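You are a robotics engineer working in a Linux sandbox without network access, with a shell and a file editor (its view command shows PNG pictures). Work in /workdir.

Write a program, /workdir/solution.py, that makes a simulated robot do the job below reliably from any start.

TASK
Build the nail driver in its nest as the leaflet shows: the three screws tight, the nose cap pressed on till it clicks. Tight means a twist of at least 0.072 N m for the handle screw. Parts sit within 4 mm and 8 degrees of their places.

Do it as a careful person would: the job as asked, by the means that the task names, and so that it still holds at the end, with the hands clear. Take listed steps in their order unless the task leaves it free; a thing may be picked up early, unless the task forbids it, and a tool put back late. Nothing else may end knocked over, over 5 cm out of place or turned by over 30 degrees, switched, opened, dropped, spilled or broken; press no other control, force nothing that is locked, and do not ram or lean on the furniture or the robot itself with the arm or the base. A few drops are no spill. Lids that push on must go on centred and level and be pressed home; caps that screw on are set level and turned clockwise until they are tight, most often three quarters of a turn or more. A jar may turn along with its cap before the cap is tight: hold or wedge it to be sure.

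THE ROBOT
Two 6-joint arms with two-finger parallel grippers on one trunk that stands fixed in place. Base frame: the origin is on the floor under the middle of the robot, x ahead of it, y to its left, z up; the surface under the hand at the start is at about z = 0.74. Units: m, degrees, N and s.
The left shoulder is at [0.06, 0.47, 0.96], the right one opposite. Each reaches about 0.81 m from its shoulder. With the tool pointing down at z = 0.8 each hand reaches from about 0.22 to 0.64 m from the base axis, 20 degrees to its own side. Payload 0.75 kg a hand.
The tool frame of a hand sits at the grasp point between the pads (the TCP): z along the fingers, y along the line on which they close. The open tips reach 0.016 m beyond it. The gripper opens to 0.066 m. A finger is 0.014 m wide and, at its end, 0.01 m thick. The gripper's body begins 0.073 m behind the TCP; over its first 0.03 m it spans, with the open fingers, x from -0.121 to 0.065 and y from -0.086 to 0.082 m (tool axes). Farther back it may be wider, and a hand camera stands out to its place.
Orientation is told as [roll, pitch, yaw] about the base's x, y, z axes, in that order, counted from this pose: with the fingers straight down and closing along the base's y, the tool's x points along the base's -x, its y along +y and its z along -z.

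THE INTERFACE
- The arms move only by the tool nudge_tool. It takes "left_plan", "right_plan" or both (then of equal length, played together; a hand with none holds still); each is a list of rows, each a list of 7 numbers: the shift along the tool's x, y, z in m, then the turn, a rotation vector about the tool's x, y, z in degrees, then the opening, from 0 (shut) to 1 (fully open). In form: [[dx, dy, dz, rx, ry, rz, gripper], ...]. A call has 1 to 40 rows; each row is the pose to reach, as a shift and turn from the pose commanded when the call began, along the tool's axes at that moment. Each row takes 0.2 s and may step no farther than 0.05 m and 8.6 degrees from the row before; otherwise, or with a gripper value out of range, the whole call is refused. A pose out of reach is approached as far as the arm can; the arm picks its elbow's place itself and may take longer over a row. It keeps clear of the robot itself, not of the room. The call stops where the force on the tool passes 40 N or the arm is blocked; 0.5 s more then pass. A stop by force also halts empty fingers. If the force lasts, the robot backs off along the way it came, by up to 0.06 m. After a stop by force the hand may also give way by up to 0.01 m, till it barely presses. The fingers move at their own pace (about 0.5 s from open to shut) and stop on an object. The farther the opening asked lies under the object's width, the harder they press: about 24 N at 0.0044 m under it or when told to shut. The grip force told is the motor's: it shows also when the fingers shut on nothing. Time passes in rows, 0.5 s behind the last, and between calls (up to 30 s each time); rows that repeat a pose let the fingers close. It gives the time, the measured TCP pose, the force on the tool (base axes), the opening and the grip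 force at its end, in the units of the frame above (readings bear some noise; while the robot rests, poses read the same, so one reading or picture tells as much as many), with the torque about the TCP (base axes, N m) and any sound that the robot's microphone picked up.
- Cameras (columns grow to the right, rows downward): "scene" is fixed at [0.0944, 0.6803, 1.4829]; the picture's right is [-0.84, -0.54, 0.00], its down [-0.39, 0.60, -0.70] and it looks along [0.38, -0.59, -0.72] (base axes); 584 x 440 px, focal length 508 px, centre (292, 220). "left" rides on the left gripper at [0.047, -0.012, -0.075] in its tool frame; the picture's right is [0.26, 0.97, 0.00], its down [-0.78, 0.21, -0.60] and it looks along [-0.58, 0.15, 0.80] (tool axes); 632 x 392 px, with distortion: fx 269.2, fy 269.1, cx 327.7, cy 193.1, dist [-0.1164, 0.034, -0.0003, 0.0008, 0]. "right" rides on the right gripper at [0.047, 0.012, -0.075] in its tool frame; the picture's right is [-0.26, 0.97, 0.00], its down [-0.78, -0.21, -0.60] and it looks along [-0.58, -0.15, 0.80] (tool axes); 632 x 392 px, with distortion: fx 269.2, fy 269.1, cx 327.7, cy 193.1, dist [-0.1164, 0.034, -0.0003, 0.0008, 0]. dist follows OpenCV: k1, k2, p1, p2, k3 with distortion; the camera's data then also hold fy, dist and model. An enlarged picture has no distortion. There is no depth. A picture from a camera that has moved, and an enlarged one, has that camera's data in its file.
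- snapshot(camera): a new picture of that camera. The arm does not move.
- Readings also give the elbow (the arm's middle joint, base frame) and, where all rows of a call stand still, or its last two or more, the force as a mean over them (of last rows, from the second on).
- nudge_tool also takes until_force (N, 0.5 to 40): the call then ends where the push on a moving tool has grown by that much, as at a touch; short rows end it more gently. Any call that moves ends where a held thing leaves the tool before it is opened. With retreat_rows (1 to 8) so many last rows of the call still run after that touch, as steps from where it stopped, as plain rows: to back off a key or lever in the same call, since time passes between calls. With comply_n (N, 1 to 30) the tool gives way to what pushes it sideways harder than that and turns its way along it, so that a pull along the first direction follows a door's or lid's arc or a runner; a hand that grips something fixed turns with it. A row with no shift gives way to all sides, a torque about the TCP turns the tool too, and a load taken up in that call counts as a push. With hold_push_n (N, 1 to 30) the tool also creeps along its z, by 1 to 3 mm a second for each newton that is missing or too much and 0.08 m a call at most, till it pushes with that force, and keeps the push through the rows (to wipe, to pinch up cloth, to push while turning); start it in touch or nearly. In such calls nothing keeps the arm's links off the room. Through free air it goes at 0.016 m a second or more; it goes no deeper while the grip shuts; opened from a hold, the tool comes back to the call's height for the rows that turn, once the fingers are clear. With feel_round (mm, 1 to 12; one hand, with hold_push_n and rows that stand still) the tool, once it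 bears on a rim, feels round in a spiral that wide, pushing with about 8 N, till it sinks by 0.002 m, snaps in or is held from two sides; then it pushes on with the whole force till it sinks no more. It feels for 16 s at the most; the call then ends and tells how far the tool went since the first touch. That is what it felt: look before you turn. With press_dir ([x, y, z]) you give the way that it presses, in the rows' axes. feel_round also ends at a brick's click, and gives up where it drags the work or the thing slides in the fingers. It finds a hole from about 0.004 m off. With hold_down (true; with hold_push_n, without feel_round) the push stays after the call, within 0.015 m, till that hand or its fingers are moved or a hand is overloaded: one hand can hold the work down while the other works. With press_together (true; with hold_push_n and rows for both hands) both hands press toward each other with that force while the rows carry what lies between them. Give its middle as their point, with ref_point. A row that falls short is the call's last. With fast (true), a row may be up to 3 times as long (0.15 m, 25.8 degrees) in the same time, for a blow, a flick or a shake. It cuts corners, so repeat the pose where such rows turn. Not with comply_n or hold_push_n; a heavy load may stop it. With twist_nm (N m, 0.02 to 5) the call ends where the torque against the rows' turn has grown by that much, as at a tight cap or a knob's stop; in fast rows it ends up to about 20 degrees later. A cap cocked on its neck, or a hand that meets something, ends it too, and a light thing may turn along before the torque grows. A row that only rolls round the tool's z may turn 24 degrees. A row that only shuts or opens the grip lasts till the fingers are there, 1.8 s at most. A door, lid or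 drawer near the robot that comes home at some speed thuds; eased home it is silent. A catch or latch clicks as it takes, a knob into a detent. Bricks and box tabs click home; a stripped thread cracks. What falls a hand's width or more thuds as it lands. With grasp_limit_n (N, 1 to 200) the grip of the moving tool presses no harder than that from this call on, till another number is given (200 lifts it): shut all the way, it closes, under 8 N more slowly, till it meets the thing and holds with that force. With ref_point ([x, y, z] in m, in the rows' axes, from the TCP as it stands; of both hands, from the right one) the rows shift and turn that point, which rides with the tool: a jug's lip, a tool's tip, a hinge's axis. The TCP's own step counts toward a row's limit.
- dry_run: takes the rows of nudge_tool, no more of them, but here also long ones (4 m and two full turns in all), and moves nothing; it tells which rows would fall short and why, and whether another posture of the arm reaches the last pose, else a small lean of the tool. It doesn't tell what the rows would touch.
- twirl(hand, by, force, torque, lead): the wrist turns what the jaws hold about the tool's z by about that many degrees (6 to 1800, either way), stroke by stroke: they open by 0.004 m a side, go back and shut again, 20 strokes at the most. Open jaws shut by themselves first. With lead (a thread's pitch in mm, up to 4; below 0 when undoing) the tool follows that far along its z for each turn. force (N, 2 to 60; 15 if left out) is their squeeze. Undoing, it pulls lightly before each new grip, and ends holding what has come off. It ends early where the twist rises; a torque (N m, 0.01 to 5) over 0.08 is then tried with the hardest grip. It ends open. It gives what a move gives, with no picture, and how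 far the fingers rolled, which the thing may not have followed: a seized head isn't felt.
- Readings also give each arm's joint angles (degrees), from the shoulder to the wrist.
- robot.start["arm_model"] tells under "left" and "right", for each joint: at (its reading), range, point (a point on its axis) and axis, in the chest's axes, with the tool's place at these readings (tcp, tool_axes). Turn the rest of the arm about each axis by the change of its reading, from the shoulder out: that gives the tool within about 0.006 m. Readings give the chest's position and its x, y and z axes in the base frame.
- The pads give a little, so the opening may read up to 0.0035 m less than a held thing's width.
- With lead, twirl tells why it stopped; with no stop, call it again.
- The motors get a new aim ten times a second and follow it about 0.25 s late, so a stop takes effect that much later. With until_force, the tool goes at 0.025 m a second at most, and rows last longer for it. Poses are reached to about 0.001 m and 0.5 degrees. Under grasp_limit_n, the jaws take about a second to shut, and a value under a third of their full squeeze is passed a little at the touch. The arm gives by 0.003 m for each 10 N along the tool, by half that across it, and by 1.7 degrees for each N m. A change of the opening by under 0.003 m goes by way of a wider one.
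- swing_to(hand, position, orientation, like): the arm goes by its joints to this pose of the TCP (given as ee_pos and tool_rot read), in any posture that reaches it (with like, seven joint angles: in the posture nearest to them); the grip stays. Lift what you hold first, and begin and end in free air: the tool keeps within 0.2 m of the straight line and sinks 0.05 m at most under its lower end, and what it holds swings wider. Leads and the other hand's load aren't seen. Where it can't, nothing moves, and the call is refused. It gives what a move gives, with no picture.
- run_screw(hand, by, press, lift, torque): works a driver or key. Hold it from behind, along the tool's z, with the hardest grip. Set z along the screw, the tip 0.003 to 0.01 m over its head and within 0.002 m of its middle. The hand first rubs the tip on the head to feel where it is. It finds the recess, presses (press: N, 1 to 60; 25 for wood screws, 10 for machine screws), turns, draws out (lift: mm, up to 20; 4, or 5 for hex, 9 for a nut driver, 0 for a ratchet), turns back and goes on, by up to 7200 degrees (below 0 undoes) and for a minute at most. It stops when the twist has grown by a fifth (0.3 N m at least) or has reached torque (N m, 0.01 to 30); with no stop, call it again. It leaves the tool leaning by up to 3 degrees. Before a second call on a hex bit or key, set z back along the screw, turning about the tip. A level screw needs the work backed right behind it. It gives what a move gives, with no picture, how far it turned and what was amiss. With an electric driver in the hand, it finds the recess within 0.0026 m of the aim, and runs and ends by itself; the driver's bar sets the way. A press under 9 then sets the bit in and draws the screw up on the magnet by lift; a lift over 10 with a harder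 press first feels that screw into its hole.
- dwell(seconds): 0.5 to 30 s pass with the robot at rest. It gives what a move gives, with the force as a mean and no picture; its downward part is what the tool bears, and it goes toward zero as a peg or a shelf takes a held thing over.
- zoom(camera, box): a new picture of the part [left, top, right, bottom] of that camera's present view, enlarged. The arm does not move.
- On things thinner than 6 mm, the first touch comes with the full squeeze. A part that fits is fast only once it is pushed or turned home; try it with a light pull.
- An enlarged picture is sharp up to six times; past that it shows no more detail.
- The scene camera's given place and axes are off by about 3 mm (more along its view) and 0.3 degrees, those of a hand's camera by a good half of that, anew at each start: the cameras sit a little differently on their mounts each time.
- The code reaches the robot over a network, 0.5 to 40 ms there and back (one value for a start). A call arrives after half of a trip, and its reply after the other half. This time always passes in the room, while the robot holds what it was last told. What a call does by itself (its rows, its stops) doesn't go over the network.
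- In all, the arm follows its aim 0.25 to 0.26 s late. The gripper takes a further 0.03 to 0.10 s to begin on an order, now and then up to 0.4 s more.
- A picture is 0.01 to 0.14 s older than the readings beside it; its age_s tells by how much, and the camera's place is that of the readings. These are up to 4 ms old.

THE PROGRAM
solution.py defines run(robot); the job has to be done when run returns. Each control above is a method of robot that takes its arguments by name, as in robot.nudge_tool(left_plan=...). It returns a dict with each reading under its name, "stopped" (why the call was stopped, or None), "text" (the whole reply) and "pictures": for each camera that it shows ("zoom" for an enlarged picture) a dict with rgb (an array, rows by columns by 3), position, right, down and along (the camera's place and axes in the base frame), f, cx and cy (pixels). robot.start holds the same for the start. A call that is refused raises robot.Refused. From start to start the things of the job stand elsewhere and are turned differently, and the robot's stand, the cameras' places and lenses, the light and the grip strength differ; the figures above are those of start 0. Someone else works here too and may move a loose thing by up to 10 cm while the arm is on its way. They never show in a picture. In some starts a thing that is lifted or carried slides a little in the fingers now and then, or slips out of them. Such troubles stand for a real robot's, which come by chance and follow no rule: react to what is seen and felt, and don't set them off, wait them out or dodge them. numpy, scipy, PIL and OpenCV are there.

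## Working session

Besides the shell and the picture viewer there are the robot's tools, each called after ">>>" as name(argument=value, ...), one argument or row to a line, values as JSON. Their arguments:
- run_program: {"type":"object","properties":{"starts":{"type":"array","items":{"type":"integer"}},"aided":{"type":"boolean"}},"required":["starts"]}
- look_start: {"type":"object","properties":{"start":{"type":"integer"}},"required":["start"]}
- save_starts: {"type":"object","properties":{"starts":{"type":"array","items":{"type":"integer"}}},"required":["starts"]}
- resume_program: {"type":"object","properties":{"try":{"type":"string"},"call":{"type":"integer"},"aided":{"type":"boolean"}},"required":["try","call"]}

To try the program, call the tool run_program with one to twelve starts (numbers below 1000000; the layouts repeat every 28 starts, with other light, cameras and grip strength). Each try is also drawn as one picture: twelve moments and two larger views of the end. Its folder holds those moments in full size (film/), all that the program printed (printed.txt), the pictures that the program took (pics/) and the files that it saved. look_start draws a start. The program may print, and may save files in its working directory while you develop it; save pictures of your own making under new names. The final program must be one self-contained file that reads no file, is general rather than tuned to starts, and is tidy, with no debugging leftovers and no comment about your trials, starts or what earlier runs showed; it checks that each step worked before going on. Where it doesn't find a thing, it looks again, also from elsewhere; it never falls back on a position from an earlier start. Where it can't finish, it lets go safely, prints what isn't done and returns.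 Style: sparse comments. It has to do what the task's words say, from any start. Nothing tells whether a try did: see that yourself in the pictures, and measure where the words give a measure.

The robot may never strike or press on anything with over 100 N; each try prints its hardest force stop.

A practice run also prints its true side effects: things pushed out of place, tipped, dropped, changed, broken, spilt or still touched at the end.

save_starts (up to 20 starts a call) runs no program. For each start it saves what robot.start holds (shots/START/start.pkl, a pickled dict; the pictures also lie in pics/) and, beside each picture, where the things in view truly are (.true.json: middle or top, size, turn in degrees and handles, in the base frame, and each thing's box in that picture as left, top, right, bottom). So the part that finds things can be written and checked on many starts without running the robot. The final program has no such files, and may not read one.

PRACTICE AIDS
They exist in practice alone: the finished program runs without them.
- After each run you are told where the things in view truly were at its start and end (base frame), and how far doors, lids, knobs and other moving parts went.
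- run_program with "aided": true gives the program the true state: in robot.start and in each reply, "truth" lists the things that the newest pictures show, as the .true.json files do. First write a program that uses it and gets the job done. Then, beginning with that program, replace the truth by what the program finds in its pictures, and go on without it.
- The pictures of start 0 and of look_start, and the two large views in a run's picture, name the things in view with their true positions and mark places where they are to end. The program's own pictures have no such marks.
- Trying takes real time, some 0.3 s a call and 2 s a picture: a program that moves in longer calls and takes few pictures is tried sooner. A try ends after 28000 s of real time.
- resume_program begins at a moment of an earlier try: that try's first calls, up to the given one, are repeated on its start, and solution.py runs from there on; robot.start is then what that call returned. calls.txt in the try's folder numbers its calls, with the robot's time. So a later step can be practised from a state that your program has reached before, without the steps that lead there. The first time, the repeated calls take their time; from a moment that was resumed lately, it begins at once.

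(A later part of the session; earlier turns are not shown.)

```bash
cd /workdir; cat src/j_hands.py src/k_driver.py src/m_job.py
```

```text
# ---------------------------------------------------------------- moving parts

TIPS = frame(p=TIP * MM)


class Handler(Searcher):
    """Picks parts up and sets them in place, by sight."""

    def drift(self, view, anchors):
        """The correction of the hand's pose that the things in view ask for, and the camera's covariance after it."""
        camera, cov = view.pose, spread(2.5, 0.6)
        for things, reach in ((anchors, 9), (anchors[1:], 1))[:len(anchors)]:
            first = things[0]
            group, T = Group([(t.shape, inv(first.pose) @ t.pose) for t in things]), inv(camera) @ first.pose
            prior = carried(T, cov) + loose(group, first.pose, 0.3, 0.15)
            seen, seen_cov, share = view.track(group, [view.pose @ T], prior, reach)
            show(view, Thing(first.name, group), seen, share)
            if share > 0.45:
                T = inv(view.pose) @ seen
                camera, cov = first.pose @ inv(T), carried(inv(T), seen_cov)
        return camera @ inv(view.pose), cov

    def watch(self, arm, part, pose, anchors, margin):
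        """A view of a part, with the drift of that camera's hand and its covariance."""
        points, lead = apply(pose, part.shape.corners), apply(pose, part.lead)
        if part is self.driver:
            drift = self.drift(self.view(arm, lead[None], 45), anchors) if anchors else (np.eye(4), spread(2.5, 0.6))
            return self.view(arm, points[points[:, 2] > lead[2] + 0.08], 15), *drift
        view = self.view(arm, points[norm(points - lead, axis=1) < 0.1] if arm is self.watcher else points, margin)
        return view, *self.drift(view, anchors)

    def locate(self, arm, anchors=(), doubt=1.0):
        """Updates how the part lies in the fingers; gives the correction of the hand's pose."""
        part, hand = arm.held, arm.pose
        own, drift, own_cov = self.watch(arm, part, hand @ arm.hold, anchors, 30)
        if self.watcher:
            side, side_drift, side_cov = self.watch(self.watcher, part, hand @ arm.hold, anchors, 35)
            there = inv(side_drift) @ drift
        fits = []
        for pivot in (0, -12, 12, -24, 24):
            pose, *poses = [hand @ TIPS @ turn(Y, pivot + a * doubt) @ inv(TIPS) @ arm.hold for a in (0, -4, 4, -8, 8)]
            cov = carried(inv(TIPS) @ arm.hold, spread(np.array([2, 0.5, 2]) * doubt, np.array([1.5, 4, 1.5]) * doubt))
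            seen, seen_cov, share = own.track(part.shape, [pose, *poses], cov, 3 * doubt)
            shares = [share]
            if share > 0.45:
                pose, cov = seen, seen_cov
            if self.watcher:
                cov = 2 * cov + carried(inv(own.pose) @ pose, own_cov) + carried(inv(side.pose) @ there @ pose, side_cov)
                seen, _, share = side.track(part.shape, [there @ pose], cov, 1 + 3 * doubt)
                shares.append(share)
                if share > 0.45:
                    pose = inv(there) @ seen
            fits.append((np.mean(shares) - 0.12 * bool(pivot), pose, shares))
            if min(shares) > 0.55 and not pivot:
                break
            doubt = max(doubt, 1)
        _, pose, shares = max(fits, key=lambda fit: fit[0])
        show(own, part, pose, shares[0])
        if self.watcher: show(side, part, there @ pose, shares[1])
        DEV['held'] = np.array(shares), untwist(inv(hand @ TIPS) @ pose @ inv(arm.hold) @ TIPS) / U6
        arm.hold = inv(hand) @ pose
        return drift

    def sight(self, arm, part):
        """Takes a close look at a part that is about to be picked; None if it is not there."""
        view = self.view(arm, apply(part.pose, part.shape.corners), 45 if part.cradled else 25)
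        if part.cradled:
            drift = self.drift(view, [self.board])[0]
            poses, reach = [inv(drift) @ part.pose], 3
            cov = spread([1, 0.7, 0.5], [0.1, 0.5, 0.7])
        else:
            poses, reach = turned(part.shape, part.pose, (0, -5, 5)), 8
            cov = loose(part.shape, part.pose, 4, 4) + unsure(view, part.pose, 0.7, 0.2)
        seen, _, share = view.track(part.shape, poses, cov, reach)
        show(view, part, seen, share)
        log('sight', part.name, '%.2f' % share, untwist(inv(part.pose) @ seen) / U6)
        return seen if share > 0.4 else None

    def pick(self, part, move, lift=25):
        """Takes a part up; gives the pose in which it lay."""
        arm, grasp, stance = move.arm, move.grasp, move.pick
        arm.opening = grasp.width + 2 * stance.gap
        terrain, way = self.terrain(), way_out(stance.tool)
        height = next((h for h in range(35, 200, 5) if terrain.flight_lift(arm, raised(stance.tool, h, way)) < 0), 200)
        self.travel(arm, raised(stance.tool, height, way))
        seen = self.sight(arm, part)
        if seen is None:
            raise Lost(part)
        pose = rested(part.shape, part.pose, seen)
        tool = pose @ stance.spin @ grasp.pose
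        arm.go(raised(tool, 16, way), 1.2)
        if part.name == 'button spring':
            arm.go(raised(tool, 6, way), 0.8)
            arm.grip(13)
            arm.go(raised(tool, -4.5), step=0.003, free=False)
        else:
            arm.go(tool, 1.2, 0.005)
        miss = arm.miss(tool)
        arm.grip(0)
        log('pick miss', miss, 'width %.1f' % arm.width)
        if not grasp.width - 5 < arm.width < grasp.width + 2:
            arm.grip(grasp.width + 2 * stance.gap)
            arm.go(raised(tool, height, way))
            raise Lost(part)
        hold = inv(arm.pose) @ pose @ stance.spin
        hold = shift(y=-(hold @ grasp.pose)[1, 3] / MM) @ hold
        arm.take(part, hold)
        part.pose, part.cradled = None, False
        arm.go(raised(arm.pose, lift))
        if part.name != 'screw':
            self.locate(arm)
            log('lifted', *DEV['held'])
        return pose

    def align(self, arm, target, anchors, back, within=0.9):
        """Brings the held part to a pose by sight; gives the way from true poses to the hand's own there."""
        for _ in range(5):
            arm.go(back @ target @ inv(arm.hold), within)
            back = inv(self.locate(arm, anchors, 0.5))
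            miss = arm.miss(back @ target @ inv(arm.hold))
            log('align', miss @ self.nest.pose[:3, :3], *DEV['held'])
            if norm(miss * (1, 1, 0.4)) < within:
                break
        return back

    def release(self, arm, pose, gap=3):
        part, way = arm.held, way_out(arm.pose)
        arm.let_go(gap)
        part.pose = pose
        if self.watcher: show(self.view(self.watcher, apply(pose, part.shape.corners), 35), part, pose, arm.width)
        arm.go(raised(arm.pose, 35, way), step=0.007)

    def advance(self, arm, target, anchors, back, way):
        """Moves the held part on to a pose, and rubs it in if it catches; gives how many mm short it stays."""
        part = arm.held
        arm.go(back @ target @ inv(arm.hold), step=0.004, free=False)
        for rubs in range(1 if part.name == 'screw' else 3):
            if rubs:
                arm.rub(raised(back @ target, -3, way) @ inv(arm.hold), way)
            back = inv(self.locate(arm, anchors, 1 if rubs else 0.5))
            short = (apply(arm.pose @ arm.hold, part.shape.corners) - apply(back @ target, part.shape.corners)) @ way / MM
            log('step', rubs, arm.miss(back @ target @ inv(arm.hold)) @ self.nest.pose[:3, :3], 'high %.1f %.1f' % (short.min(), short.max()), *DEV['held'], off(part))
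            if short.max() < part.slack:
                break
        return short, back

    def insert(self, arm, route, anchors, way):
        """Takes the held part along a route, starting over where it stays caught; tells whether it got to the end."""
        back = inv(self.locate(arm, anchors))
        log('over', self.watcher and self.watcher.name, *DEV['held'])
        for _ in range(8):
            back = self.align(arm, route[0], anchors, back)
            for target in route[1:]:
                short, back = self.advance(arm, target, anchors, back, way)
                if short.max() > arm.held.slack:
                    arm.go(raised(arm.pose, (route[0] - target)[:3, 3] @ way / MM - short.min(), way))
                    break
            else:
                return True
        return False

    def set_down(self, part, move, pose):
        """Stands the held part on a level place."""
        arm, pose = move.arm, pose @ move.places[0].spin
        tools = [raised(pose, h) @ inv(arm.hold) for h in (20, 0, 40)]
        self.travel(arm, tools[0])
        with self.watching(arm, apply(pose, part.lead) + np.outer((12, 25), Z * MM), tools):
            if self.watcher or part.name != 'screw':
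                self.locate(arm)
                log('set down', *DEV['held'])
            arm.go(raised(pose, 5) @ inv(arm.hold), 1.0)
            arm.go(raised(pose, -1.5) @ inv(arm.hold), step=0.002, free=False)
            log('set down', arm.miss(pose @ inv(arm.hold)))
            self.release(arm, rested(part.shape, pose, arm.pose @ arm.hold))

    def check(self, arms, part, anchors):
        """Where a part that was just set down lies; None if it is not seen."""
        pose, cov, found = part.pose, carried(frame(p=-part.shape.middle), spread(2, 3)), False
        for arm in arms:
            view = self.view(arm, apply(part.pose, part.shape.corners), 35)
            drift, camera_cov = self.drift(view, anchors)
            prior = cov + carried(inv(view.pose) @ inv(drift) @ pose, camera_cov)
            seen, seen_cov, share = view.track(part.shape, [inv(drift) @ pose], prior, 5)
            show(view, part, seen, share)
            if share > 0.45:
                pose, cov, found = drift @ seen, 2 * seen_cov, True
            log('check', part.name, '%.2f' % share, untwist(inv(part.pose) @ pose) / U6, off(part))
        return pose if found else None

    def rise(self, arm, screw):
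        """How many mm a screw's head stands over its seat; None if it is not seen over its hole."""
        half, fits = self.halves[0], []
        seat, known, screw.pose = half.pose @ screw.home, screw.pose, None
        view = self.view(arm, seat[None, :3, 3], 40)
        drift, camera_cov = self.drift(view, [self.nest, half])
        screw.pose = known
        for height in np.arange(0, 11, 2.5):
            pose = inv(drift) @ raised(seat, height)
            cov = spread([0.5, 0.5, 1.5], 1) + carried(inv(view.pose) @ pose, camera_cov)
            seen, _, share = view.track(HEAD, [pose], cov, 1.5)
            fits.append((share, (inv(seat) @ drift @ seen)[:3, 3] / MM, seen))
        share, place, seen = max(fits, key=lambda fit: fit[0])
        show(view, Thing('head', HEAD), seen, share)
        log('rise', arm.name, '%.2f' % share, place, off(screw))
        return place[2] if share > 0.5 and norm(place[:2]) < 2 else None

# ---------------------------------------------------------------- the screwdriver

class Driving(Handler):
    """Works the electric screwdriver, which runs while its bit is pressed down."""

    def peck(self, arm, recess, slack):
        """Sets the bit down on a recess; tells whether it went in."""
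        tool = recess @ inv(arm.hold)
        arm.go(raised(tool, 6), 1.0, 0.005)
        arm.go(raised(tool, -2.5), step=0.003, free=False)
        miss = arm.miss(tool)
        log('peck', miss, bit())
        return norm(miss[:2]) < 1.7 + slack and -1.3 - slack / 2 < miss[2] < 2.5

    def run_down(self, arm):
        """Runs the screw down and lets the bit ratchet on it; tells whether the bit stayed in the recess."""
        tool = arm.pose
        for force, seconds in ((6, 1.4), (7, 4.4), (10, 2)):
            arm.push(-Z, force, seconds)
            miss = arm.miss(tool)
            log('press', force, miss, bit())
            if norm(miss[:2]) > 3.5:
                return False
        return True

    def tighten(self, arm, screw, spin):
        half = self.halves[0]
        seat = half.pose @ screw.home @ spin
        tools = [raised(seat, h) @ inv(arm.hold) for h in (22, 2, 50)]
        self.travel(arm, tools[0])
        with self.watching(arm, seat[:3, 3] + np.outer((11, 20, 100), Z * MM), tools):
            height, pressed = RESTING, False
            for attempt in range(24):
                back = inv(self.locate(arm, [self.nest, half], 0.5 if attempt else 1))
                log('aim', self.watcher and self.watcher.name, *DEV['held'], apply(inv(back) @ arm.pose @ arm.hold, np.zeros(3)) / MM - (half.pose @ screw.home)[:3, 3] / MM, bit())
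                if pressed or not attempt:
                    seen = self.rise(self.watcher or arm, screw)
                    height = height if seen is None else seen
                    screw.pose = raised(half.pose @ screw.home, height)
                    screw.tight = screw.tight and height < 1.5
                    if screw.tight:
                        return
                slack = min(0.1 * attempt, 1)
                aside = frame(p=np.r_[self.random.normal(size=2) * slack * MM, 0])
                pressed = self.peck(arm, aside @ back @ raised(seat, height + RECESS), slack)
                screw.tight = pressed and self.run_down(arm)
                arm.go(raised(arm.pose, 9))
        screw.tight = False
        raise Failed('a screw would not tighten')

    def put_back(self, arm):
        """Feels for the hole in the block with the bit, and lowers the screwdriver into it."""
        home = self.rack.pose
        self.travel(arm, raised(home, 75) @ inv(arm.hold))
        for attempt in range(30):
            if attempt % 8 == 0:
                self.locate(arm, doubt=0.5)
            aside = rot(Z * 2.4 * attempt) @ X * 1.3 * np.sqrt(attempt) * MM
            tool = frame(p=aside) @ home @ inv(arm.hold)
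            arm.go(raised(tool, 67), 1.2)
            arm.go(raised(tool, 51), step=0.004, free=False)
            log('put back', arm.miss(raised(tool, 60)), *DEV['held'], bit())
            if arm.miss(raised(tool, 60))[2] > 5:
                arm.go(raised(arm.pose, (home[2, 3] - (arm.pose @ arm.hold)[2, 3]) / MM), step=0.006, free=False)
                log('put back', arm.miss(tool), bit())
                return self.release(arm, home, 9)
        raise Failed('the screwdriver would not go back into its block')

    def drive(self):
        driver, half = self.driver, self.halves[0]
        screws = [screw for screw in self.screws if not screw.tight]
        move = plan(self.arms, driver, driver.grasps, [raised(half.pose @ s.home, 9) for s in screws], self.terrain(driver))
        if move is None:
            raise Failed('the screwdriver is out of reach')
        self.rack.pose = self.pick(driver, move, 85)
        for screw, place in zip(screws, move.places):
            self.tighten(move.arm, screw, place.spin)
        self.put_back(move.arm)
        return True

# ---------------------------------------------------------------- the job

class Builder(Driving):
    """Follows the leaflet."""

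    def footprint(self):
        """Points on the table plan that the work will cover."""
        half, tube = self.parts[:2]
        points = [apply(half.home, half.points), apply(tube.home, tube.points), apply(shift(35) @ self.cap.home, self.cap.points)]
        return cKDTree(apply(self.nest.pose, np.vstack(points))[:, :2])

    def stopover(self, part, goal):
        """A free and level place for a part on its way to a goal, and the move that takes it there."""
        terrain, work, options = self.terrain(part), self.footprint(), []
        for _ in range(1500):
            xy = self.nest.middle[:2] + self.random.normal(size=2) * (0.11, 0.16)
            ground = terrain.at(terrain.exact, xy)
            if ground > TABLE + MM and part.name != 'screw':
                continue
            pose = placed(part.shape, xy, TABLE + PLATE * (ground > TABLE + MM), turn(Z, self.random.uniform(0, 360)))
            points = apply(pose, part.points)
            room = (points[::4, None] + circle((0, 0, 0), 0.014, n=8)).reshape(-1, 3)
            if (np.ptp(terrain.at(terrain.exact, room)) < MM and terrain.at(terrain.wide, room).max() < TABLE + PLATE + MM
                    and self.on_table(room - 0.02 * X).all() and work.query(points[:, :2])[0].min() > 0.038):
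                legs = (part.spares, part.pose, [pose]), (part.grasps, pose, [goal])
                far = 2 * norm(xy - part.middle[:2]) + 2 * norm(xy - goal[:2, 3])
                options.append((far + sum(ranked(self.arms, part, *leg)[0][0] for leg in legs), pose))
            if len(options) > 100:
                break
        for cost, pose in sorted(options, key=lambda o: o[0])[:12]:
            move = np.isfinite(cost) and plan(self.arms, part, part.spares, [pose], terrain)
            if move and move.places[0].lift == 0:
                return cost, pose, move
        return np.inf, None, None

    def put_aside(self, part, goal):
        cost, pose, move = self.stopover(part, goal)
        log('ASIDE', part.name, '%.1f' % cost, move and (move.arm.name, apply(inv(self.nest.pose) @ pose, part.shape.middle) / MM))
        if move is None:
            raise Failed('the %s is out of reach' % part.name)
        self.pick(part, move)
        self.set_down(part, move, pose)
        log('TRUTH', tr(part))
        near, part.pose = part.middle, None
        part.pose = None if part in self.halves else self.inspect(part, near)
        if part.pose is None:
            self.find(part, near)

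    def persist(self, part, step, tries=6):
        """Repeats a step with a part until it says that it has worked."""
        for _ in range(tries):
            try:
                if part.pose is None:
                    self.find(part, self.nest.middle)
                if step():
                    return
            except Lost:
                log('LOST', part.name, tr(part))
                self.find(part, self.active.pose[:3, 3] if part.pose is None else part.middle)
        raise Failed('the %s would not go into its place' % part.name)

    def clear_away(self, screw):
        if self.footprint().query(apply(screw.pose, screw.points)[:, :2])[0].min() > 0.024:
            return True
        self.put_aside(screw, self.nest.pose @ screw.home)
        return False

    def assign_holes(self):
        screws = [s for s in self.screws if not s.fitted]
        homes = min(itertools.permutations(s.home for s in screws), key=lambda homes: sum(
            min(ranked(self.arms, s, s.grasps, s.pose, [self.nest.pose @ home])[0][0], 10)
            for s, home in zip(screws, homes) if s.pose is not None))
        for screw, home in zip(screws, homes):
            screw.home = home

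    def snap(self, arm, way):
        """Pushes the held cap on, harder and harder, until it clicks."""
        for force in range(6, 34, 4):
            reply = arm.push(unit(-force * way - 1.5 * Z), force, 0.6)
            self.view(self.watcher or arm, arm.pose[None, :3, 3], 60)
            log('snap', force, reply['stopped'], said(reply), off(arm.held), off(self.halves[1]))
            if 'click' in reply['text']:
                return True
        return False

    def fit(self, part):
        """Takes a part to its place in the work; tells whether it is there."""
        half, tube = self.parts[:2]
        base = self.nest if part is half else half
        goal, way, anchors = base.pose @ part.home, Z, [self.nest] + [half] * (part is not half)
        if part is self.cap:
            way, anchors = half.pose[:3, 0], [half, tube]
        move = plan(self.arms, part, part.grasps, [goal], self.terrain(part))
        log('PLAN', part.name, move and (move.arm.name, round(float(move.cost), 2), move.pick.gap, round(float(move.places[0].lift), 1), move.pick.tool[2, :3], move.places[0].tool[2, :3]))
        if move is None:
            self.put_aside(part, goal)
            return False
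        arm, place = move.arm, move.places[0]
        self.pick(part, move)
        route = [raised(raised(goal @ place.spin, x, base.pose[:3, 0]), max(z, place.lift)) for x, z in part.route]
        tools = [T @ inv(arm.hold) for T in (raised(route[0], 8 if way is Z else 25), route[-1], raised(route[0], 35))]
        self.travel(arm, tools[0])
        with self.watching(arm, apply(route[0], part.lead) + np.outer((2, 8), Z * MM), tools):
            arrived = self.insert(arm, route, anchors, way)
            if part is self.cap:
                arrived = arrived and self.snap(arm, way)
            self.release(arm, goal)
            arms = [a for a in (arm, self.watcher) if a]
            if part.name == 'screw':
                heights = [self.rise(a, part) for a in arms]
                part.pose = raised(goal, RESTING)
            else:
                seen = self.check(arms, part, anchors)
        log('TRUTH', part.name, arrived, off(part))
        if part is half and seen is not None:
            half.pose = rested(half.shape, half.pose, seen)
        part.fitted = True
        return True

    def build(self):
        self.first_look()
        log('FOUND', [t.name for t in self.things if t.pose is None])
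        checkpoint(self, 'looked')
        self.assign_holes()
        for screw in self.screws:
            self.persist(screw, lambda: self.clear_away(screw))
        for part in self.parts[:8]:
            checkpoint(self, part.name.replace(' ', '_'))
            self.persist(part, lambda: self.fit(part))
        self.close_up()
        for k, screw in enumerate(self.screws):
            checkpoint(self, 'screw%d' % k)
            self.assign_holes()
            self.persist(screw, lambda: self.fit(screw))
        checkpoint(self, 'driver')
        self.persist(self.driver, self.drive)
        checkpoint(self, 'cap')
        self.persist(self.cap, lambda: self.fit(self.cap))
        self.park(self.active)

    def close_up(self):
        """From here on the two halves are one thing, and hide what is inside."""
        half = self.halves[0]
        half.shape, half.relief = CLOSED, (None, [])
        for part in self.parts[2:6] + self.halves[1:]:
            part.pose = None
```

```bash
cd /workdir; cat src/g_survey.py src/h_search.py; cat tools/harness.py tools/main_dev.py /tmp/x8.py tools/build.sh
```

```text
# ---------------------------------------------------------------- finding things

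CELL = 0.002
GRID = np.moveaxis(np.mgrid[0.16:0.86:CELL, -0.58:0.52:CELL], 0, -1)
ROUND = range(0, 360, 12)


def placed(shape, xy, z, attitude=np.eye(4)):
    """The pose that stands a shape, in this attitude, on level z with its middle over xy."""
    low = apply(attitude, shape.corners)[:, 2].min()
    return frame(p=np.r_[xy - apply(attitude, shape.middle)[:2], z - low]) @ attitude


def joined(*members):
    """One shape from (shape, pose) pairs."""
    return Shape([Solid(apply(T, s.corners) / MM, s.look)
                  for shape, T in members for s in shape.solids])


class Survey:
    """Pictures taken from high up, laid over one another."""

    def __init__(self, bench, shots):
        self.bench = bench
        self.views = [bench.recall(shot) for shot in shots]
        self.masks = [view.clear() for view in self.views]

    def mosaic(self, z, images):
        """The mean of one image for each view, as they lie on the level z."""
        total, count = 0, 0.5
        for view, mask, image in zip(self.views, self.masks, images):
            back = inv(view.pose)
            plane = np.c_[back[:3, 1] * CELL, back[:3, 0] * CELL, apply(back, [*GRID[0, 0], z])]
            H = np.vstack([view.f * plane[:2] + np.outer(view.centre, plane[2]), plane[2]])
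            laid = cv2.warpPerspective(cv2.blur(np.dstack([image * mask, mask]), (2, 2)), H, GRID.shape[1::-1],
                                       flags=cv2.WARP_INVERSE_MAP + cv2.INTER_LINEAR)
            laid *= (GRID @ back[2, :2] + back[2, 2] * z + back[2, 3] > 0)[..., None]
            total, count = total + laid[..., 0], count + laid[..., 1]
        return total / count

    def tinted(self, look, enough):
        """For each view, how much more than the table it shows a colour."""
        images = []
        for view, mask in zip(self.views, self.masks):
            tint = np.log(view.soft) @ np.float32(look[:3])
            uv = np.int32(view.project(level(GRID[60:-70:4, ::4].reshape(-1, 2), TABLE)))
            u, v = uv[((uv >= 0) & (uv < view.size)).all(axis=1)].T
            table = (mask * (1 - self.plate(view)))[v, u] > 0
            tint -= np.median(tint[v, u][table]) if table.sum() > 10 else np.inf
            images.append(np.float32(np.clip(tint / enough, -0.3, 1)))
        return images

    def plate(self, view):
        nest = self.bench.nest.pose
        return view.covered([] if nest is None else [(NEST.solids[0], inv(view.pose) @ nest)])

    def specks(self):
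        """For each view, where something small is greyer than the wood round it, or unlike the nest's plate."""
        images, band = [], np.ones((11, 11))
        for view, grey in zip(self.views, self.tinted(GREY, 0.35)):
            wide = 2 * int(0.011 * view.f / (view.pose[2, 3] - TABLE)) + 1
            odd = np.log(view.soft / (cv2.medianBlur(view.rgb, wide) + np.float32(10)))
            on_wood = np.minimum(odd @ np.float32(GREY[:3]) / 0.35, grey) * (1 - cv2.dilate(self.plate(view), band))
            images.append(np.clip(on_wood + 2 * norm(odd, axis=2) * cv2.erode(self.plate(view), band) - 0.15, 0, 1))
        return images

    def spots(self, images, heights, size, count):
        """The places where a patch about `size` mm wide, at these heights over the table, stands out most."""
        mosaic, sigma = np.mean([self.mosaic(TABLE + h * MM, images) for h in heights], axis=0), size * MM / CELL / 3
        n = 2 * int(size) + 9
        mosaic -= np.maximum(*[cv2.morphologyEx(mosaic, cv2.MORPH_OPEN, np.ones(line)) for line in ((1, n), (n, 1))])
        merit = cv2.GaussianBlur(mosaic, (0, 0), sigma) - 0.9 * cv2.GaussianBlur(mosaic, (0, 0), 2.5 * sigma)
        peaks = (merit > 0.01) & (merit == cv2.dilate(merit, np.ones((2 * int(sigma) + 5,) * 2))) & self.bench.on_table(GRID)
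        order = np.argsort(-merit[peaks])[:count]
        self.merits = merit[peaks][order]
        return GRID[peaks][order]

    def best_views(self, shape, pose, count):
        """The views that show most of the shape, the nearer ones first."""
        seen = np.array([v.sees(shape, pose) for v in self.views])
        far = np.array([norm(v.pose[:3, 3] - apply(pose, shape.middle)) for v in self.views])
        return [k for k in np.argsort(far - seen)[:count] if seen[k] > 0.3]

    def examine(self, shape, poses, reach, doubt=(1, 0.2)):
        """Tries the poses in the views that show them best; gives how well the shape shows, and where."""
        views, best = [self.views[k] for k in self.best_views(shape, poses[0], 4)], (0, None)
        for lead in views[:2]:
            pixels = reach * MM * lead.f / norm(lead.pose[:3, 3] - apply(poses[0], shape.middle))
            pose, start = lead.search(shape, poses, pixels)
            seen = lead.fit(shape, pose, loose(shape, pose, reach, 8), max(5, pixels / 8), start)[0]
            pose, shares, places = rested(shape, pose, seen), [], []
            for view in views:
                cov = loose(shape, pose, 2, 2) + unsure(view, pose, *doubt)
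                seen, _, share = view.track(shape, [pose], cov, 4 * doubt[0])
                shares.append(share * min(1, 2 * view.sees(shape, pose)))
                places.append(untwist(inv(pose) @ seen))
            score = sum(sorted(shares)[-3:]) / max(2.5, len(shares[:3]))
            if score > best[0]:
                best = score, rested(shape, pose, pose @ twist(np.average(places, 0, np.array(shares) ** 4 + 1e-9)))
            if score > 0.8:
                break
        return best

    def best(self, shape, groups, reach, enough=0.6, **options):
        """The pose at which the shape shows best among these groups of poses; None if it shows at none."""
        found = 0, None
        for poses in groups:
            found = max(found, self.examine(shape, poses, reach, **options), key=lambda f: f[0])
            if found[0] > 0.8:
                break
        self.score, self.debug = found[0], found
        return found[1] if found[0] > enough else None

    def scan(self, part, point, reach, count=4):
        """The poses within `reach` mm of a point in which a part's outline shows best in all views together."""
        terrain, found = self.bench.terrain(part), []
        steps = np.arange(-reach, reach + 1, 1.25) * MM
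        shifts = np.dstack([*np.meshgrid(steps, steps), np.zeros((len(steps),) * 2)])
        floors = terrain.at(terrain.exact, point + shifts)
        levels, counts = np.unique(floors.round(4), return_counts=True)
        slopes = []
        for view, mask in zip(self.views, self.masks):
            blur = 0.45 * MM * view.f / norm(view.pose[:3, 3] - point)
            smooth = cv2.GaussianBlur(np.log(view.soft), (0, 0), blur)
            slopes.append([cv2.Sobel(smooth, -1, *d, ksize=1, scale=-blur) * mask[..., None] for d in ((1, 0), (0, 1))])
        for ground, (attitude, angles) in itertools.product(levels[counts > 0.12 * floors.size], part.rests):
            for pose in turned(part.shape, placed(part.shape, point[:2], ground, attitude), angles):
                score, points = 0, 30
                for view, slope in zip(self.views, slopes):
                    P, _, normals, looks = view.edges(part.shape, inv(view.pose) @ pose, 9)
                    if len(P):
                        uv = np.float32(view.project(apply(pose, P)[:, None] + shifts.reshape(-1, 3)))
                        fall = sum(cv2.remap(s, uv, None, cv2.INTER_LINEAR) * n[:, None, None] for s, n in zip(slope, normals.T))
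                        fall = np.moveaxis(fall.reshape(-1, *shifts.shape), -1, 1)
                        score, points = score + cv2.dilate(agreement(fall, looks).sum(axis=0), np.ones((2, 2))), points + len(P)
                score = score / points * (abs(cv2.erode(floors, np.ones((5, 5))) - ground) < MM)
                found.append((score.max(), frame(p=shifts.reshape(-1, 3)[score.argmax()]) @ pose))
        found.sort(key=lambda f: -f[0])
        self.merits = [f[0] for f in found[:count]]
        return [pose for _, pose in found[:count]]

    def table_edge(self):
        floor = np.median(self.mosaic(TABLE, self.tinted(GREY, 0.4)), axis=1) > 0.4
        return GRID[np.argmin(floor), 0, 0]

    def find_nest(self):
        spots = self.spots(self.tinted(GREY, 0.5), [6], 170, 5)
        poses = (placed(NEST, xy, TABLE + 0.005, turn(Z, -90)) for xy in spots)
        pose = self.best(NEST, (turned(NEST, T, range(-12, 13, 6)) for T in poses), 80, 0.7, doubt=(10, 3))
        return None if pose is None else flat(*pose[:2, 3], TABLE + PLATE, heading(pose))

    def find_leaflet(self):
        white = (self.mosaic(TABLE, self.tinted(GREY, 0.5)) > 0.5) & (GRID[..., 0] > self.bench.nest.middle[0] + 0.1)
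        _, labels, stats, _ = cv2.connectedComponentsWithStats(cv2.morphologyEx(np.uint8(white), cv2.MORPH_OPEN, np.ones((3, 3))))
        groups = []
        for label in 1 + np.argsort(-stats[1:, cv2.CC_STAT_AREA])[:2]:
            points = GRID[labels == label]
            y = np.mean(np.percentile(points[:, 1], (3, 97)))
            x = points[abs(points[:, 1] - y) < 0.03, 0].min(initial=1)
            groups.append([flat(x, y, TABLE, a * DEG) for a in range(-24, 25, 3)])
        return self.best(LEAFLET, groups, 90, 0.5)

    def find_driver(self):
        """The electric screwdriver, as it stands in its block."""
        shape = joined((self.bench.driver.shape, np.eye(4)), (RACK, np.eye(4)))
        spots = self.spots(self.tinted(GREEN, 0.6), [130, 170, 210], 42, 3)
        return self.best(shape, ([flat(*xy, TABLE + 0.006, a * DEG) for a in range(0, 360, 8)] for xy in spots), 25, 0.5)

    def find_board(self):
        """The board, by the parts that still lie in their cradles."""
        parts = [p for p in self.bench.parts if p.cradle is not None and p.cradled]
        shape = joined((Shape(BOARD.solids[:1]), np.eye(4)), *[(p.shape, p.cradle) for p in parts])
        anchor = max(parts, key=lambda p: p.name == 'ram')
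        spots = self.spots(self.tinted(anchor.look, 0.6), [17], 20, 8)
        back = frame(p=-anchor.cradle[:3, 3] * (1, 1, 0))
        return self.best(shape, ([flat(*xy, TABLE, a * DEG) @ back for a in range(0, 360, 8)] for xy in spots), 20, 0.45)

    def find_stand(self):
        spots = self.spots(self.tinted(WOOD, 0.4), [21], 60, 6)
        return self.best(STAND, (turned(STAND, placed(STAND, xy, TABLE), range(0, 360, 8)) for xy in spots), 60, 0.6)

    def candidates(self, part, count):
        """Where a loose part may be, in any way that it can rest: groups of poses, the likeliest first."""
        terrain, groups = self.bench.terrain(part), []
        images = self.specks() if part.look is METAL else self.tinted(part.look, 0.6)
        for attitude, angles in part.rests:
            *sides, height = np.ptp(apply(attitude, part.shape.corners), axis=0) / MM
            heights = [0.45 * height, 0.7 * height, height] if height > 25 else [0.7 * height]
            for xy, merit in zip(self.spots(images, heights, 0.8 * np.sqrt(np.prod(sides)), count), self.merits):
                ground = terrain.at(terrain.exact, xy)
                ground = ground if ground < TABLE + 0.009 else TABLE
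                groups.append((merit, turned(part.shape, placed(part.shape, xy, ground, attitude), angles)))
        groups.sort(key=lambda g: -g[0])
        self.merits = [g[0] for g in groups]
        return [poses for _, poses in groups]

    def find_part(self, part):
        return self.best(part.shape, self.candidates(part, 5), 8 + 0.25 * np.ptp(part.shape.corners) / MM, 0.6)

class Searcher(Bench):
    """Looks round the table."""

    def shoot(self, arm, point, distance, choice=400, points=None, margin=20):
        """Goes to look at a point and takes a shot; None if the arm cannot get a view of it."""
        pose = self.vantage(arm, np.asarray(point), distance, choice)
        if pose is None:
            return None
        arm.opening = SPAN
        self.travel(arm, pose)
        return self.shot(arm, points, margin)

    def nearer(self, point):
        return min(self.arms, key=lambda a: norm(a.shoulder - point) - 0.04 * (a is self.active))

    def overview(self, jog=0.0):
        spots = [(x + jog, y + jog, TABLE) for k, y in enumerate(np.arange(0.36, -0.5, -0.16))
                 for x in (0.32, 0.48, 0.64)[::(-1) ** k]] + [(0.52, -0.45 + jog, 0.85), (0.45, -0.3 + jog, 0.85)]
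        shots = [self.shoot(self.left if y > -0.03 else self.right, (x, y, z), 0.39) for x, y, z in spots]
        return [shot for shot in shots if shot]

    def first_look(self):
        """Calibrates the cameras and the arms, and finds everything."""
        for arm in self.arms:
            arm.settle()
        self.park(self.right)
        driver = self.driver
        for jog in (0, 0.05, -0.05):
            self.shots += self.overview(jog)
            for arm in self.arms:
                self.find_fingers(arm, self.shots)
            survey = Survey(self, self.shots)
            if self.nest.pose is None:
                self.edge = survey.table_edge()
                self.nest.pose = survey.find_nest()
            if self.nest.pose is None:
                continue
            for k in survey.best_views(NEST, self.nest.pose, 12):
                self.sight_nest(self.shots[k])
            survey = Survey(self, self.shots)
            self.leaflet.pose, driver.pose = survey.find_leaflet(), survey.find_driver()
            if self.leaflet.pose is not None and driver.pose is not None:
                break
        if self.nest.pose is None or driver.pose is None:
            raise Failed('the nest or the screwdriver was not found')
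        if self.leaflet.pose is None:
            self.leaflet.pose = flat(self.nest.middle[0] + 0.25, self.nest.middle[1], TABLE, 0)
        self.rack.pose, self.floor = driver.pose, TABLE + 0.09
        for arm in (self.right, self.left):
            self.tune(arm)
        self.take_stock(self.shots)
        self.floor = TABLE + 0.04

    def tune(self, arm):
        """Finishes an arm's calibration with near views of the nest."""
        for distance in np.linspace(0.28, 0.19, 6):
            shot = self.shoot(arm, self.nest.middle, distance, 12, apply(self.nest.pose, NEST.corners), 15)
            if shot:
                self.shots.append(shot)
                self.sight_nest(shot)

    def take_stock(self, shots):
        """Finds all that is missing in these shots."""
        if self.driver.pose is None and not self.held(self.driver):
            self.rack.pose = self.driver.pose = Survey(self, shots).find_driver()
        if self.board.pose is None and any(p.cradled for p in self.parts):
            self.board.pose = Survey(self, shots).find_board()
        for part in self.missing():
            if part.cradled:
                part.pose = None if self.board.pose is None else self.board.pose @ part.cradle
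            elif part in self.halves:
                part.pose = Survey(self, shots).find_part(part)
        if self.stand.pose is None:
            self.stand.pose = Survey(self, shots).find_stand()
        small = [p for p in self.missing() if not p.cradled and p not in (*self.halves, self.driver)]
        for name in dict.fromkeys(p.name for p in small):
            alike, tried = [p for p in small if p.name == name], []
            for poses in Survey(self, shots).candidates(alike[0], 7):
                if not alike:
                    break
                middle = apply(poses[0], alike[0].shape.middle)
                if all(norm(point - middle) > 0.02 for point in tried):
                    alike[0].pose = self.inspect(alike[0], middle)
                    tried.append(middle if alike[0].pose is None else alike[0].middle)
                    alike = [p for p in alike if p.pose is None]

    def held(self, part):
        return any(arm.held is part for arm in self.arms)

    def missing(self):
        return [p for p in self.parts if p.pose is None and not p.fitted and not self.held(p)]

    def inspect(self, part, point):
        """Looks closely for a small part round a point."""
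        arm, size = self.nearer(point), np.ptp(part.shape.corners) / MM
        shots = [self.shoot(arm, point, 0.2, choice, point[None], 30 + size / 2) for choice in (200, 8, 8)]
        survey = Survey(self, [shot for shot in shots if shot])
        poses = survey.scan(part, point, 14 + size / 6) if survey.views else []
        others = [p.middle for p in self.parts if p is not part and p.pose is not None and p.name == part.name]
        poses = [T for T in poses if all(norm(apply(T, part.shape.middle) - other) > 8 * MM for other in others)]
        pose = survey.best(part.shape, [[T] for T in poses], 3, 0.55)
        for v in survey.views if poses else (): show(v, part, survey.debug[1] if survey.debug[1] is not None else poses[0], survey.score)
        log('inspect', part.name, point / MM, len(poses), '%.2f' % (survey.score if poses else 0), pose is not None and pose[2, 2].round(1))
        return pose

    def find(self, part, near):
        """Looks for a part round a place, then all over the table."""
        log('FIND', part.name, near / MM)
        for jog in (None, 0.04, -0.04):
            for thing in [self.board] + [p for p in self.parts if p.cradled] if part.cradled else [part]:
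                thing.pose = None
            if jog is None:
                spots = [(near[0] + x, near[1] + y, TABLE) for x, y in ((0, 0), (.06, 0), (0, .06), (-.06, 0), (0, -.06))]
                shots = [shot for shot in (self.shoot(self.nearer(near), spot, 0.32) for spot in spots) if shot]
            else:
                shots = self.overview(jog)
            if shots:
                self.take_stock(shots)
            if part.pose is not None:
                return
        raise Failed('the %s was not found' % part.name)

# ---- development harness
import pickle, os, time, traceback
np.set_printoptions(precision=2,suppress=True,linewidth=200)
U6=np.r_[[MM]*3,[DEG]*3]
class Counted:
    def __init__(s,r): s.r,s.n,s.start,s.truth,s.t=r,0,r.start,[],0;s.Refused=r.Refused;s.start={**pickle.load(open('/workdir/shots/0/start.pkl','rb')),**r.start}
    def __getattr__(s,name):
        f=getattr(s.r,name)
        def g(**k):
            out=f(**k);s.n+=1;s.t=out.get('time',s.t);s.last=out
            if out.get('truth') and out.get('pictures'): s.truth=out['truth']
            return out
        return g
DEV=dict(robot=None,view=None,im=None,k=0,t0=time.time(),out=None)
def log(*a):
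    if DEV['out'] is None: DEV['out']=open('log.txt','w')
    print('%d %.0fs'%(DEV['robot'].n if DEV['robot'] else 0,time.time()-DEV['t0']),*a,file=DEV['out'],flush=True)
def show(view,thing,pose,share):
    if not hasattr(view,'dev'):
        view.dev=D={};D['k']=0;DEV['i']=DEV.get('i',0)+1;D['name']='v%04d_%03d'%(DEV['robot'].n,DEV['i'])
        D['im']=np.clip(view.rgb*float(min(2.2,110/np.median(view.rgb[...,0]))),0,255).astype(np.uint8)
        D['rec']=dict(rgb=cv2.imencode('.png',view.rgb)[1],f=view.f,centre=view.centre,pose=view.pose,fits=[],
            blockers=[(next((t.name for t in DEV['B'].things if t.shape is s),99. if s is PALM else float(abs(s.solids[0].corners[:,1]).min()*2000-.2)),view.pose@inv(b)) for s,b,_,_ in view.blockers])
    D=view.dev;im=D['im'];col=[(0,255,0),(0,255,255),(255,255,0),(255,0,255)][D['k']%4];D['k']+=1
    for p in view.edges(thing.shape,inv(view.pose)@pose,4)[1]: im[int(round(p[1])),int(round(p[0]))]=col
    cv2.putText(im,'%s %.2f'%(thing.name,share),(3,14+14*D['k']),0,.45,col,1)
    cv2.imwrite(D['name']+'.png',im[...,::-1]);D['rec']['fits'].append((thing.name,pose,share));pickle.dump(D['rec'],open(D['name']+'.pkl','wb'))
def checkpoint(B,name):
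    st=dict(things=[{k:v for k,v in t.__dict__.items() if k in('pose','fitted','cradled','state','home','tight')} for t in B.things],
      arms=[{k:(B.things.index(v) if k=='held' and v else v) for k,v in a.__dict__.items() if k!='robot'} for a in B.arms],
      B={k:v for k,v in B.__dict__.items() if k in('floor','edge','random','memo')},active=B.active and B.active.name,n=B.robot.n)
    pickle.dump(st,open('state_%s.pkl'%name,'wb'));log('CHECKPOINT',name)
def restore(B,f):
    st=pickle.load(open(f,'rb'))
    for t,d in zip(B.things,st['things']): t.__dict__.update(d)
    for a,d in zip(B.arms,st['arms']):
        a.__dict__.update(d)
        if d['held'] is not None: a.held=B.things[d['held']]
    B.__dict__.update(st['B']);B.active=st['active'] and getattr(B,st['active']);B.robot.n=st['n']
    if B.parts[7].fitted: B.close_up()
def begin(robot,cls):
    DEV['robot']=robot=Counted(robot);DEV['t0']=time.time();DEV['B']=B=cls(robot);return B
def tr(part):
    name={'pegged half':'pegged','drilled half':'drilled','ram':'brass','button':'release','screw':'handle screw','driver':'electric','tube':'nail tube'}.get(part.name,part.name)
    return [(t['centre'],t.get('tilt'),t.get('yaw')) for t in DEV['robot'].truth if name in t['name'] and 'centre' in t]
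TN={'pegged half':'pegged','drilled half':'drilled','ram':'brass','button':'release','screw':'handle screw','driver':'electric','tube':'nail tube'}
def halfframe():
    B=DEV['B']
    for t in DEV['robot'].truth:
        if 'pegged' in t['name'] and B.parts[0].fitted: DEV['H']=flat(*t['centre'],t['yaw']*DEG)@shift(-74.85,42.4,-11)
    return DEV.get('H',B.nest.pose)
def off(part):
    H=halfframe();L=[t for t in DEV['robot'].truth if TN.get(part.name,part.name) in t['name'] and 'tilt' in t]
    if not L: return 'T-'
    want=apply(part.home,part.shape.middle if part.name!='pegged half' else np.array([74.85,-42.4,11])*MM)
    t=min(L,key=lambda t:norm(apply(inv(H),t['centre'])-want))
    return 'T%s t%s y%s'%(((apply(inv(H),t['centre'])-want)/MM).round(0).astype(int).tolist(),t['tilt'],t['yaw'])
def bit():
    B=DEV['B']
    if not B.robot.start.get('truth') and not DEV['robot'].truth: return ''
    DEV['robot'].zoom(camera='right',box=[0,0,632,392]);T=DEV['robot'].truth
    sh=[t for t in T if 'shaft' in t['name']];S=[t for t in T if t['name']=='handle screw']
    if not sh: return 'B-'
    sh=sh[0];p=np.array(sh['pivot'])
    if not S: return 'B%s'%(p/MM)
    s=min(S,key=lambda t:norm(t['centre']-p))
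    return 'B%s z%.0f sz%.0f ax%s turn %.0f yaw %.0f'%(((p-s['centre'])[:2]/MM).round(0),p[2]/MM-780,s['centre'][2]/MM-769.5,sh['axis'][:2],sh['now'],s['yaw'])
def said(r): return [l for l in r['text'].split('\n') if not l.startswith(('left','right','chest','time'))],r['right_ft_force']
def run(robot):
    B=begin(robot,Builder)
    try: B.build()
    except Exception: log(traceback.format_exc())
def run(robot):
    B=begin(robot,Builder)
    try:
        fit=B.fit
        def short(part):
            if part in B.parts[2:7]:
                part.fitted=True;return True
            return fit(part)
        B.fit=short
        B.build()
    except Exception: log(traceback.format_exc())
#!/bin/sh
cd /workdir; cat src/[a-y]_*.py "$@" > solution.py; python3 -m py_compile solution.py
```

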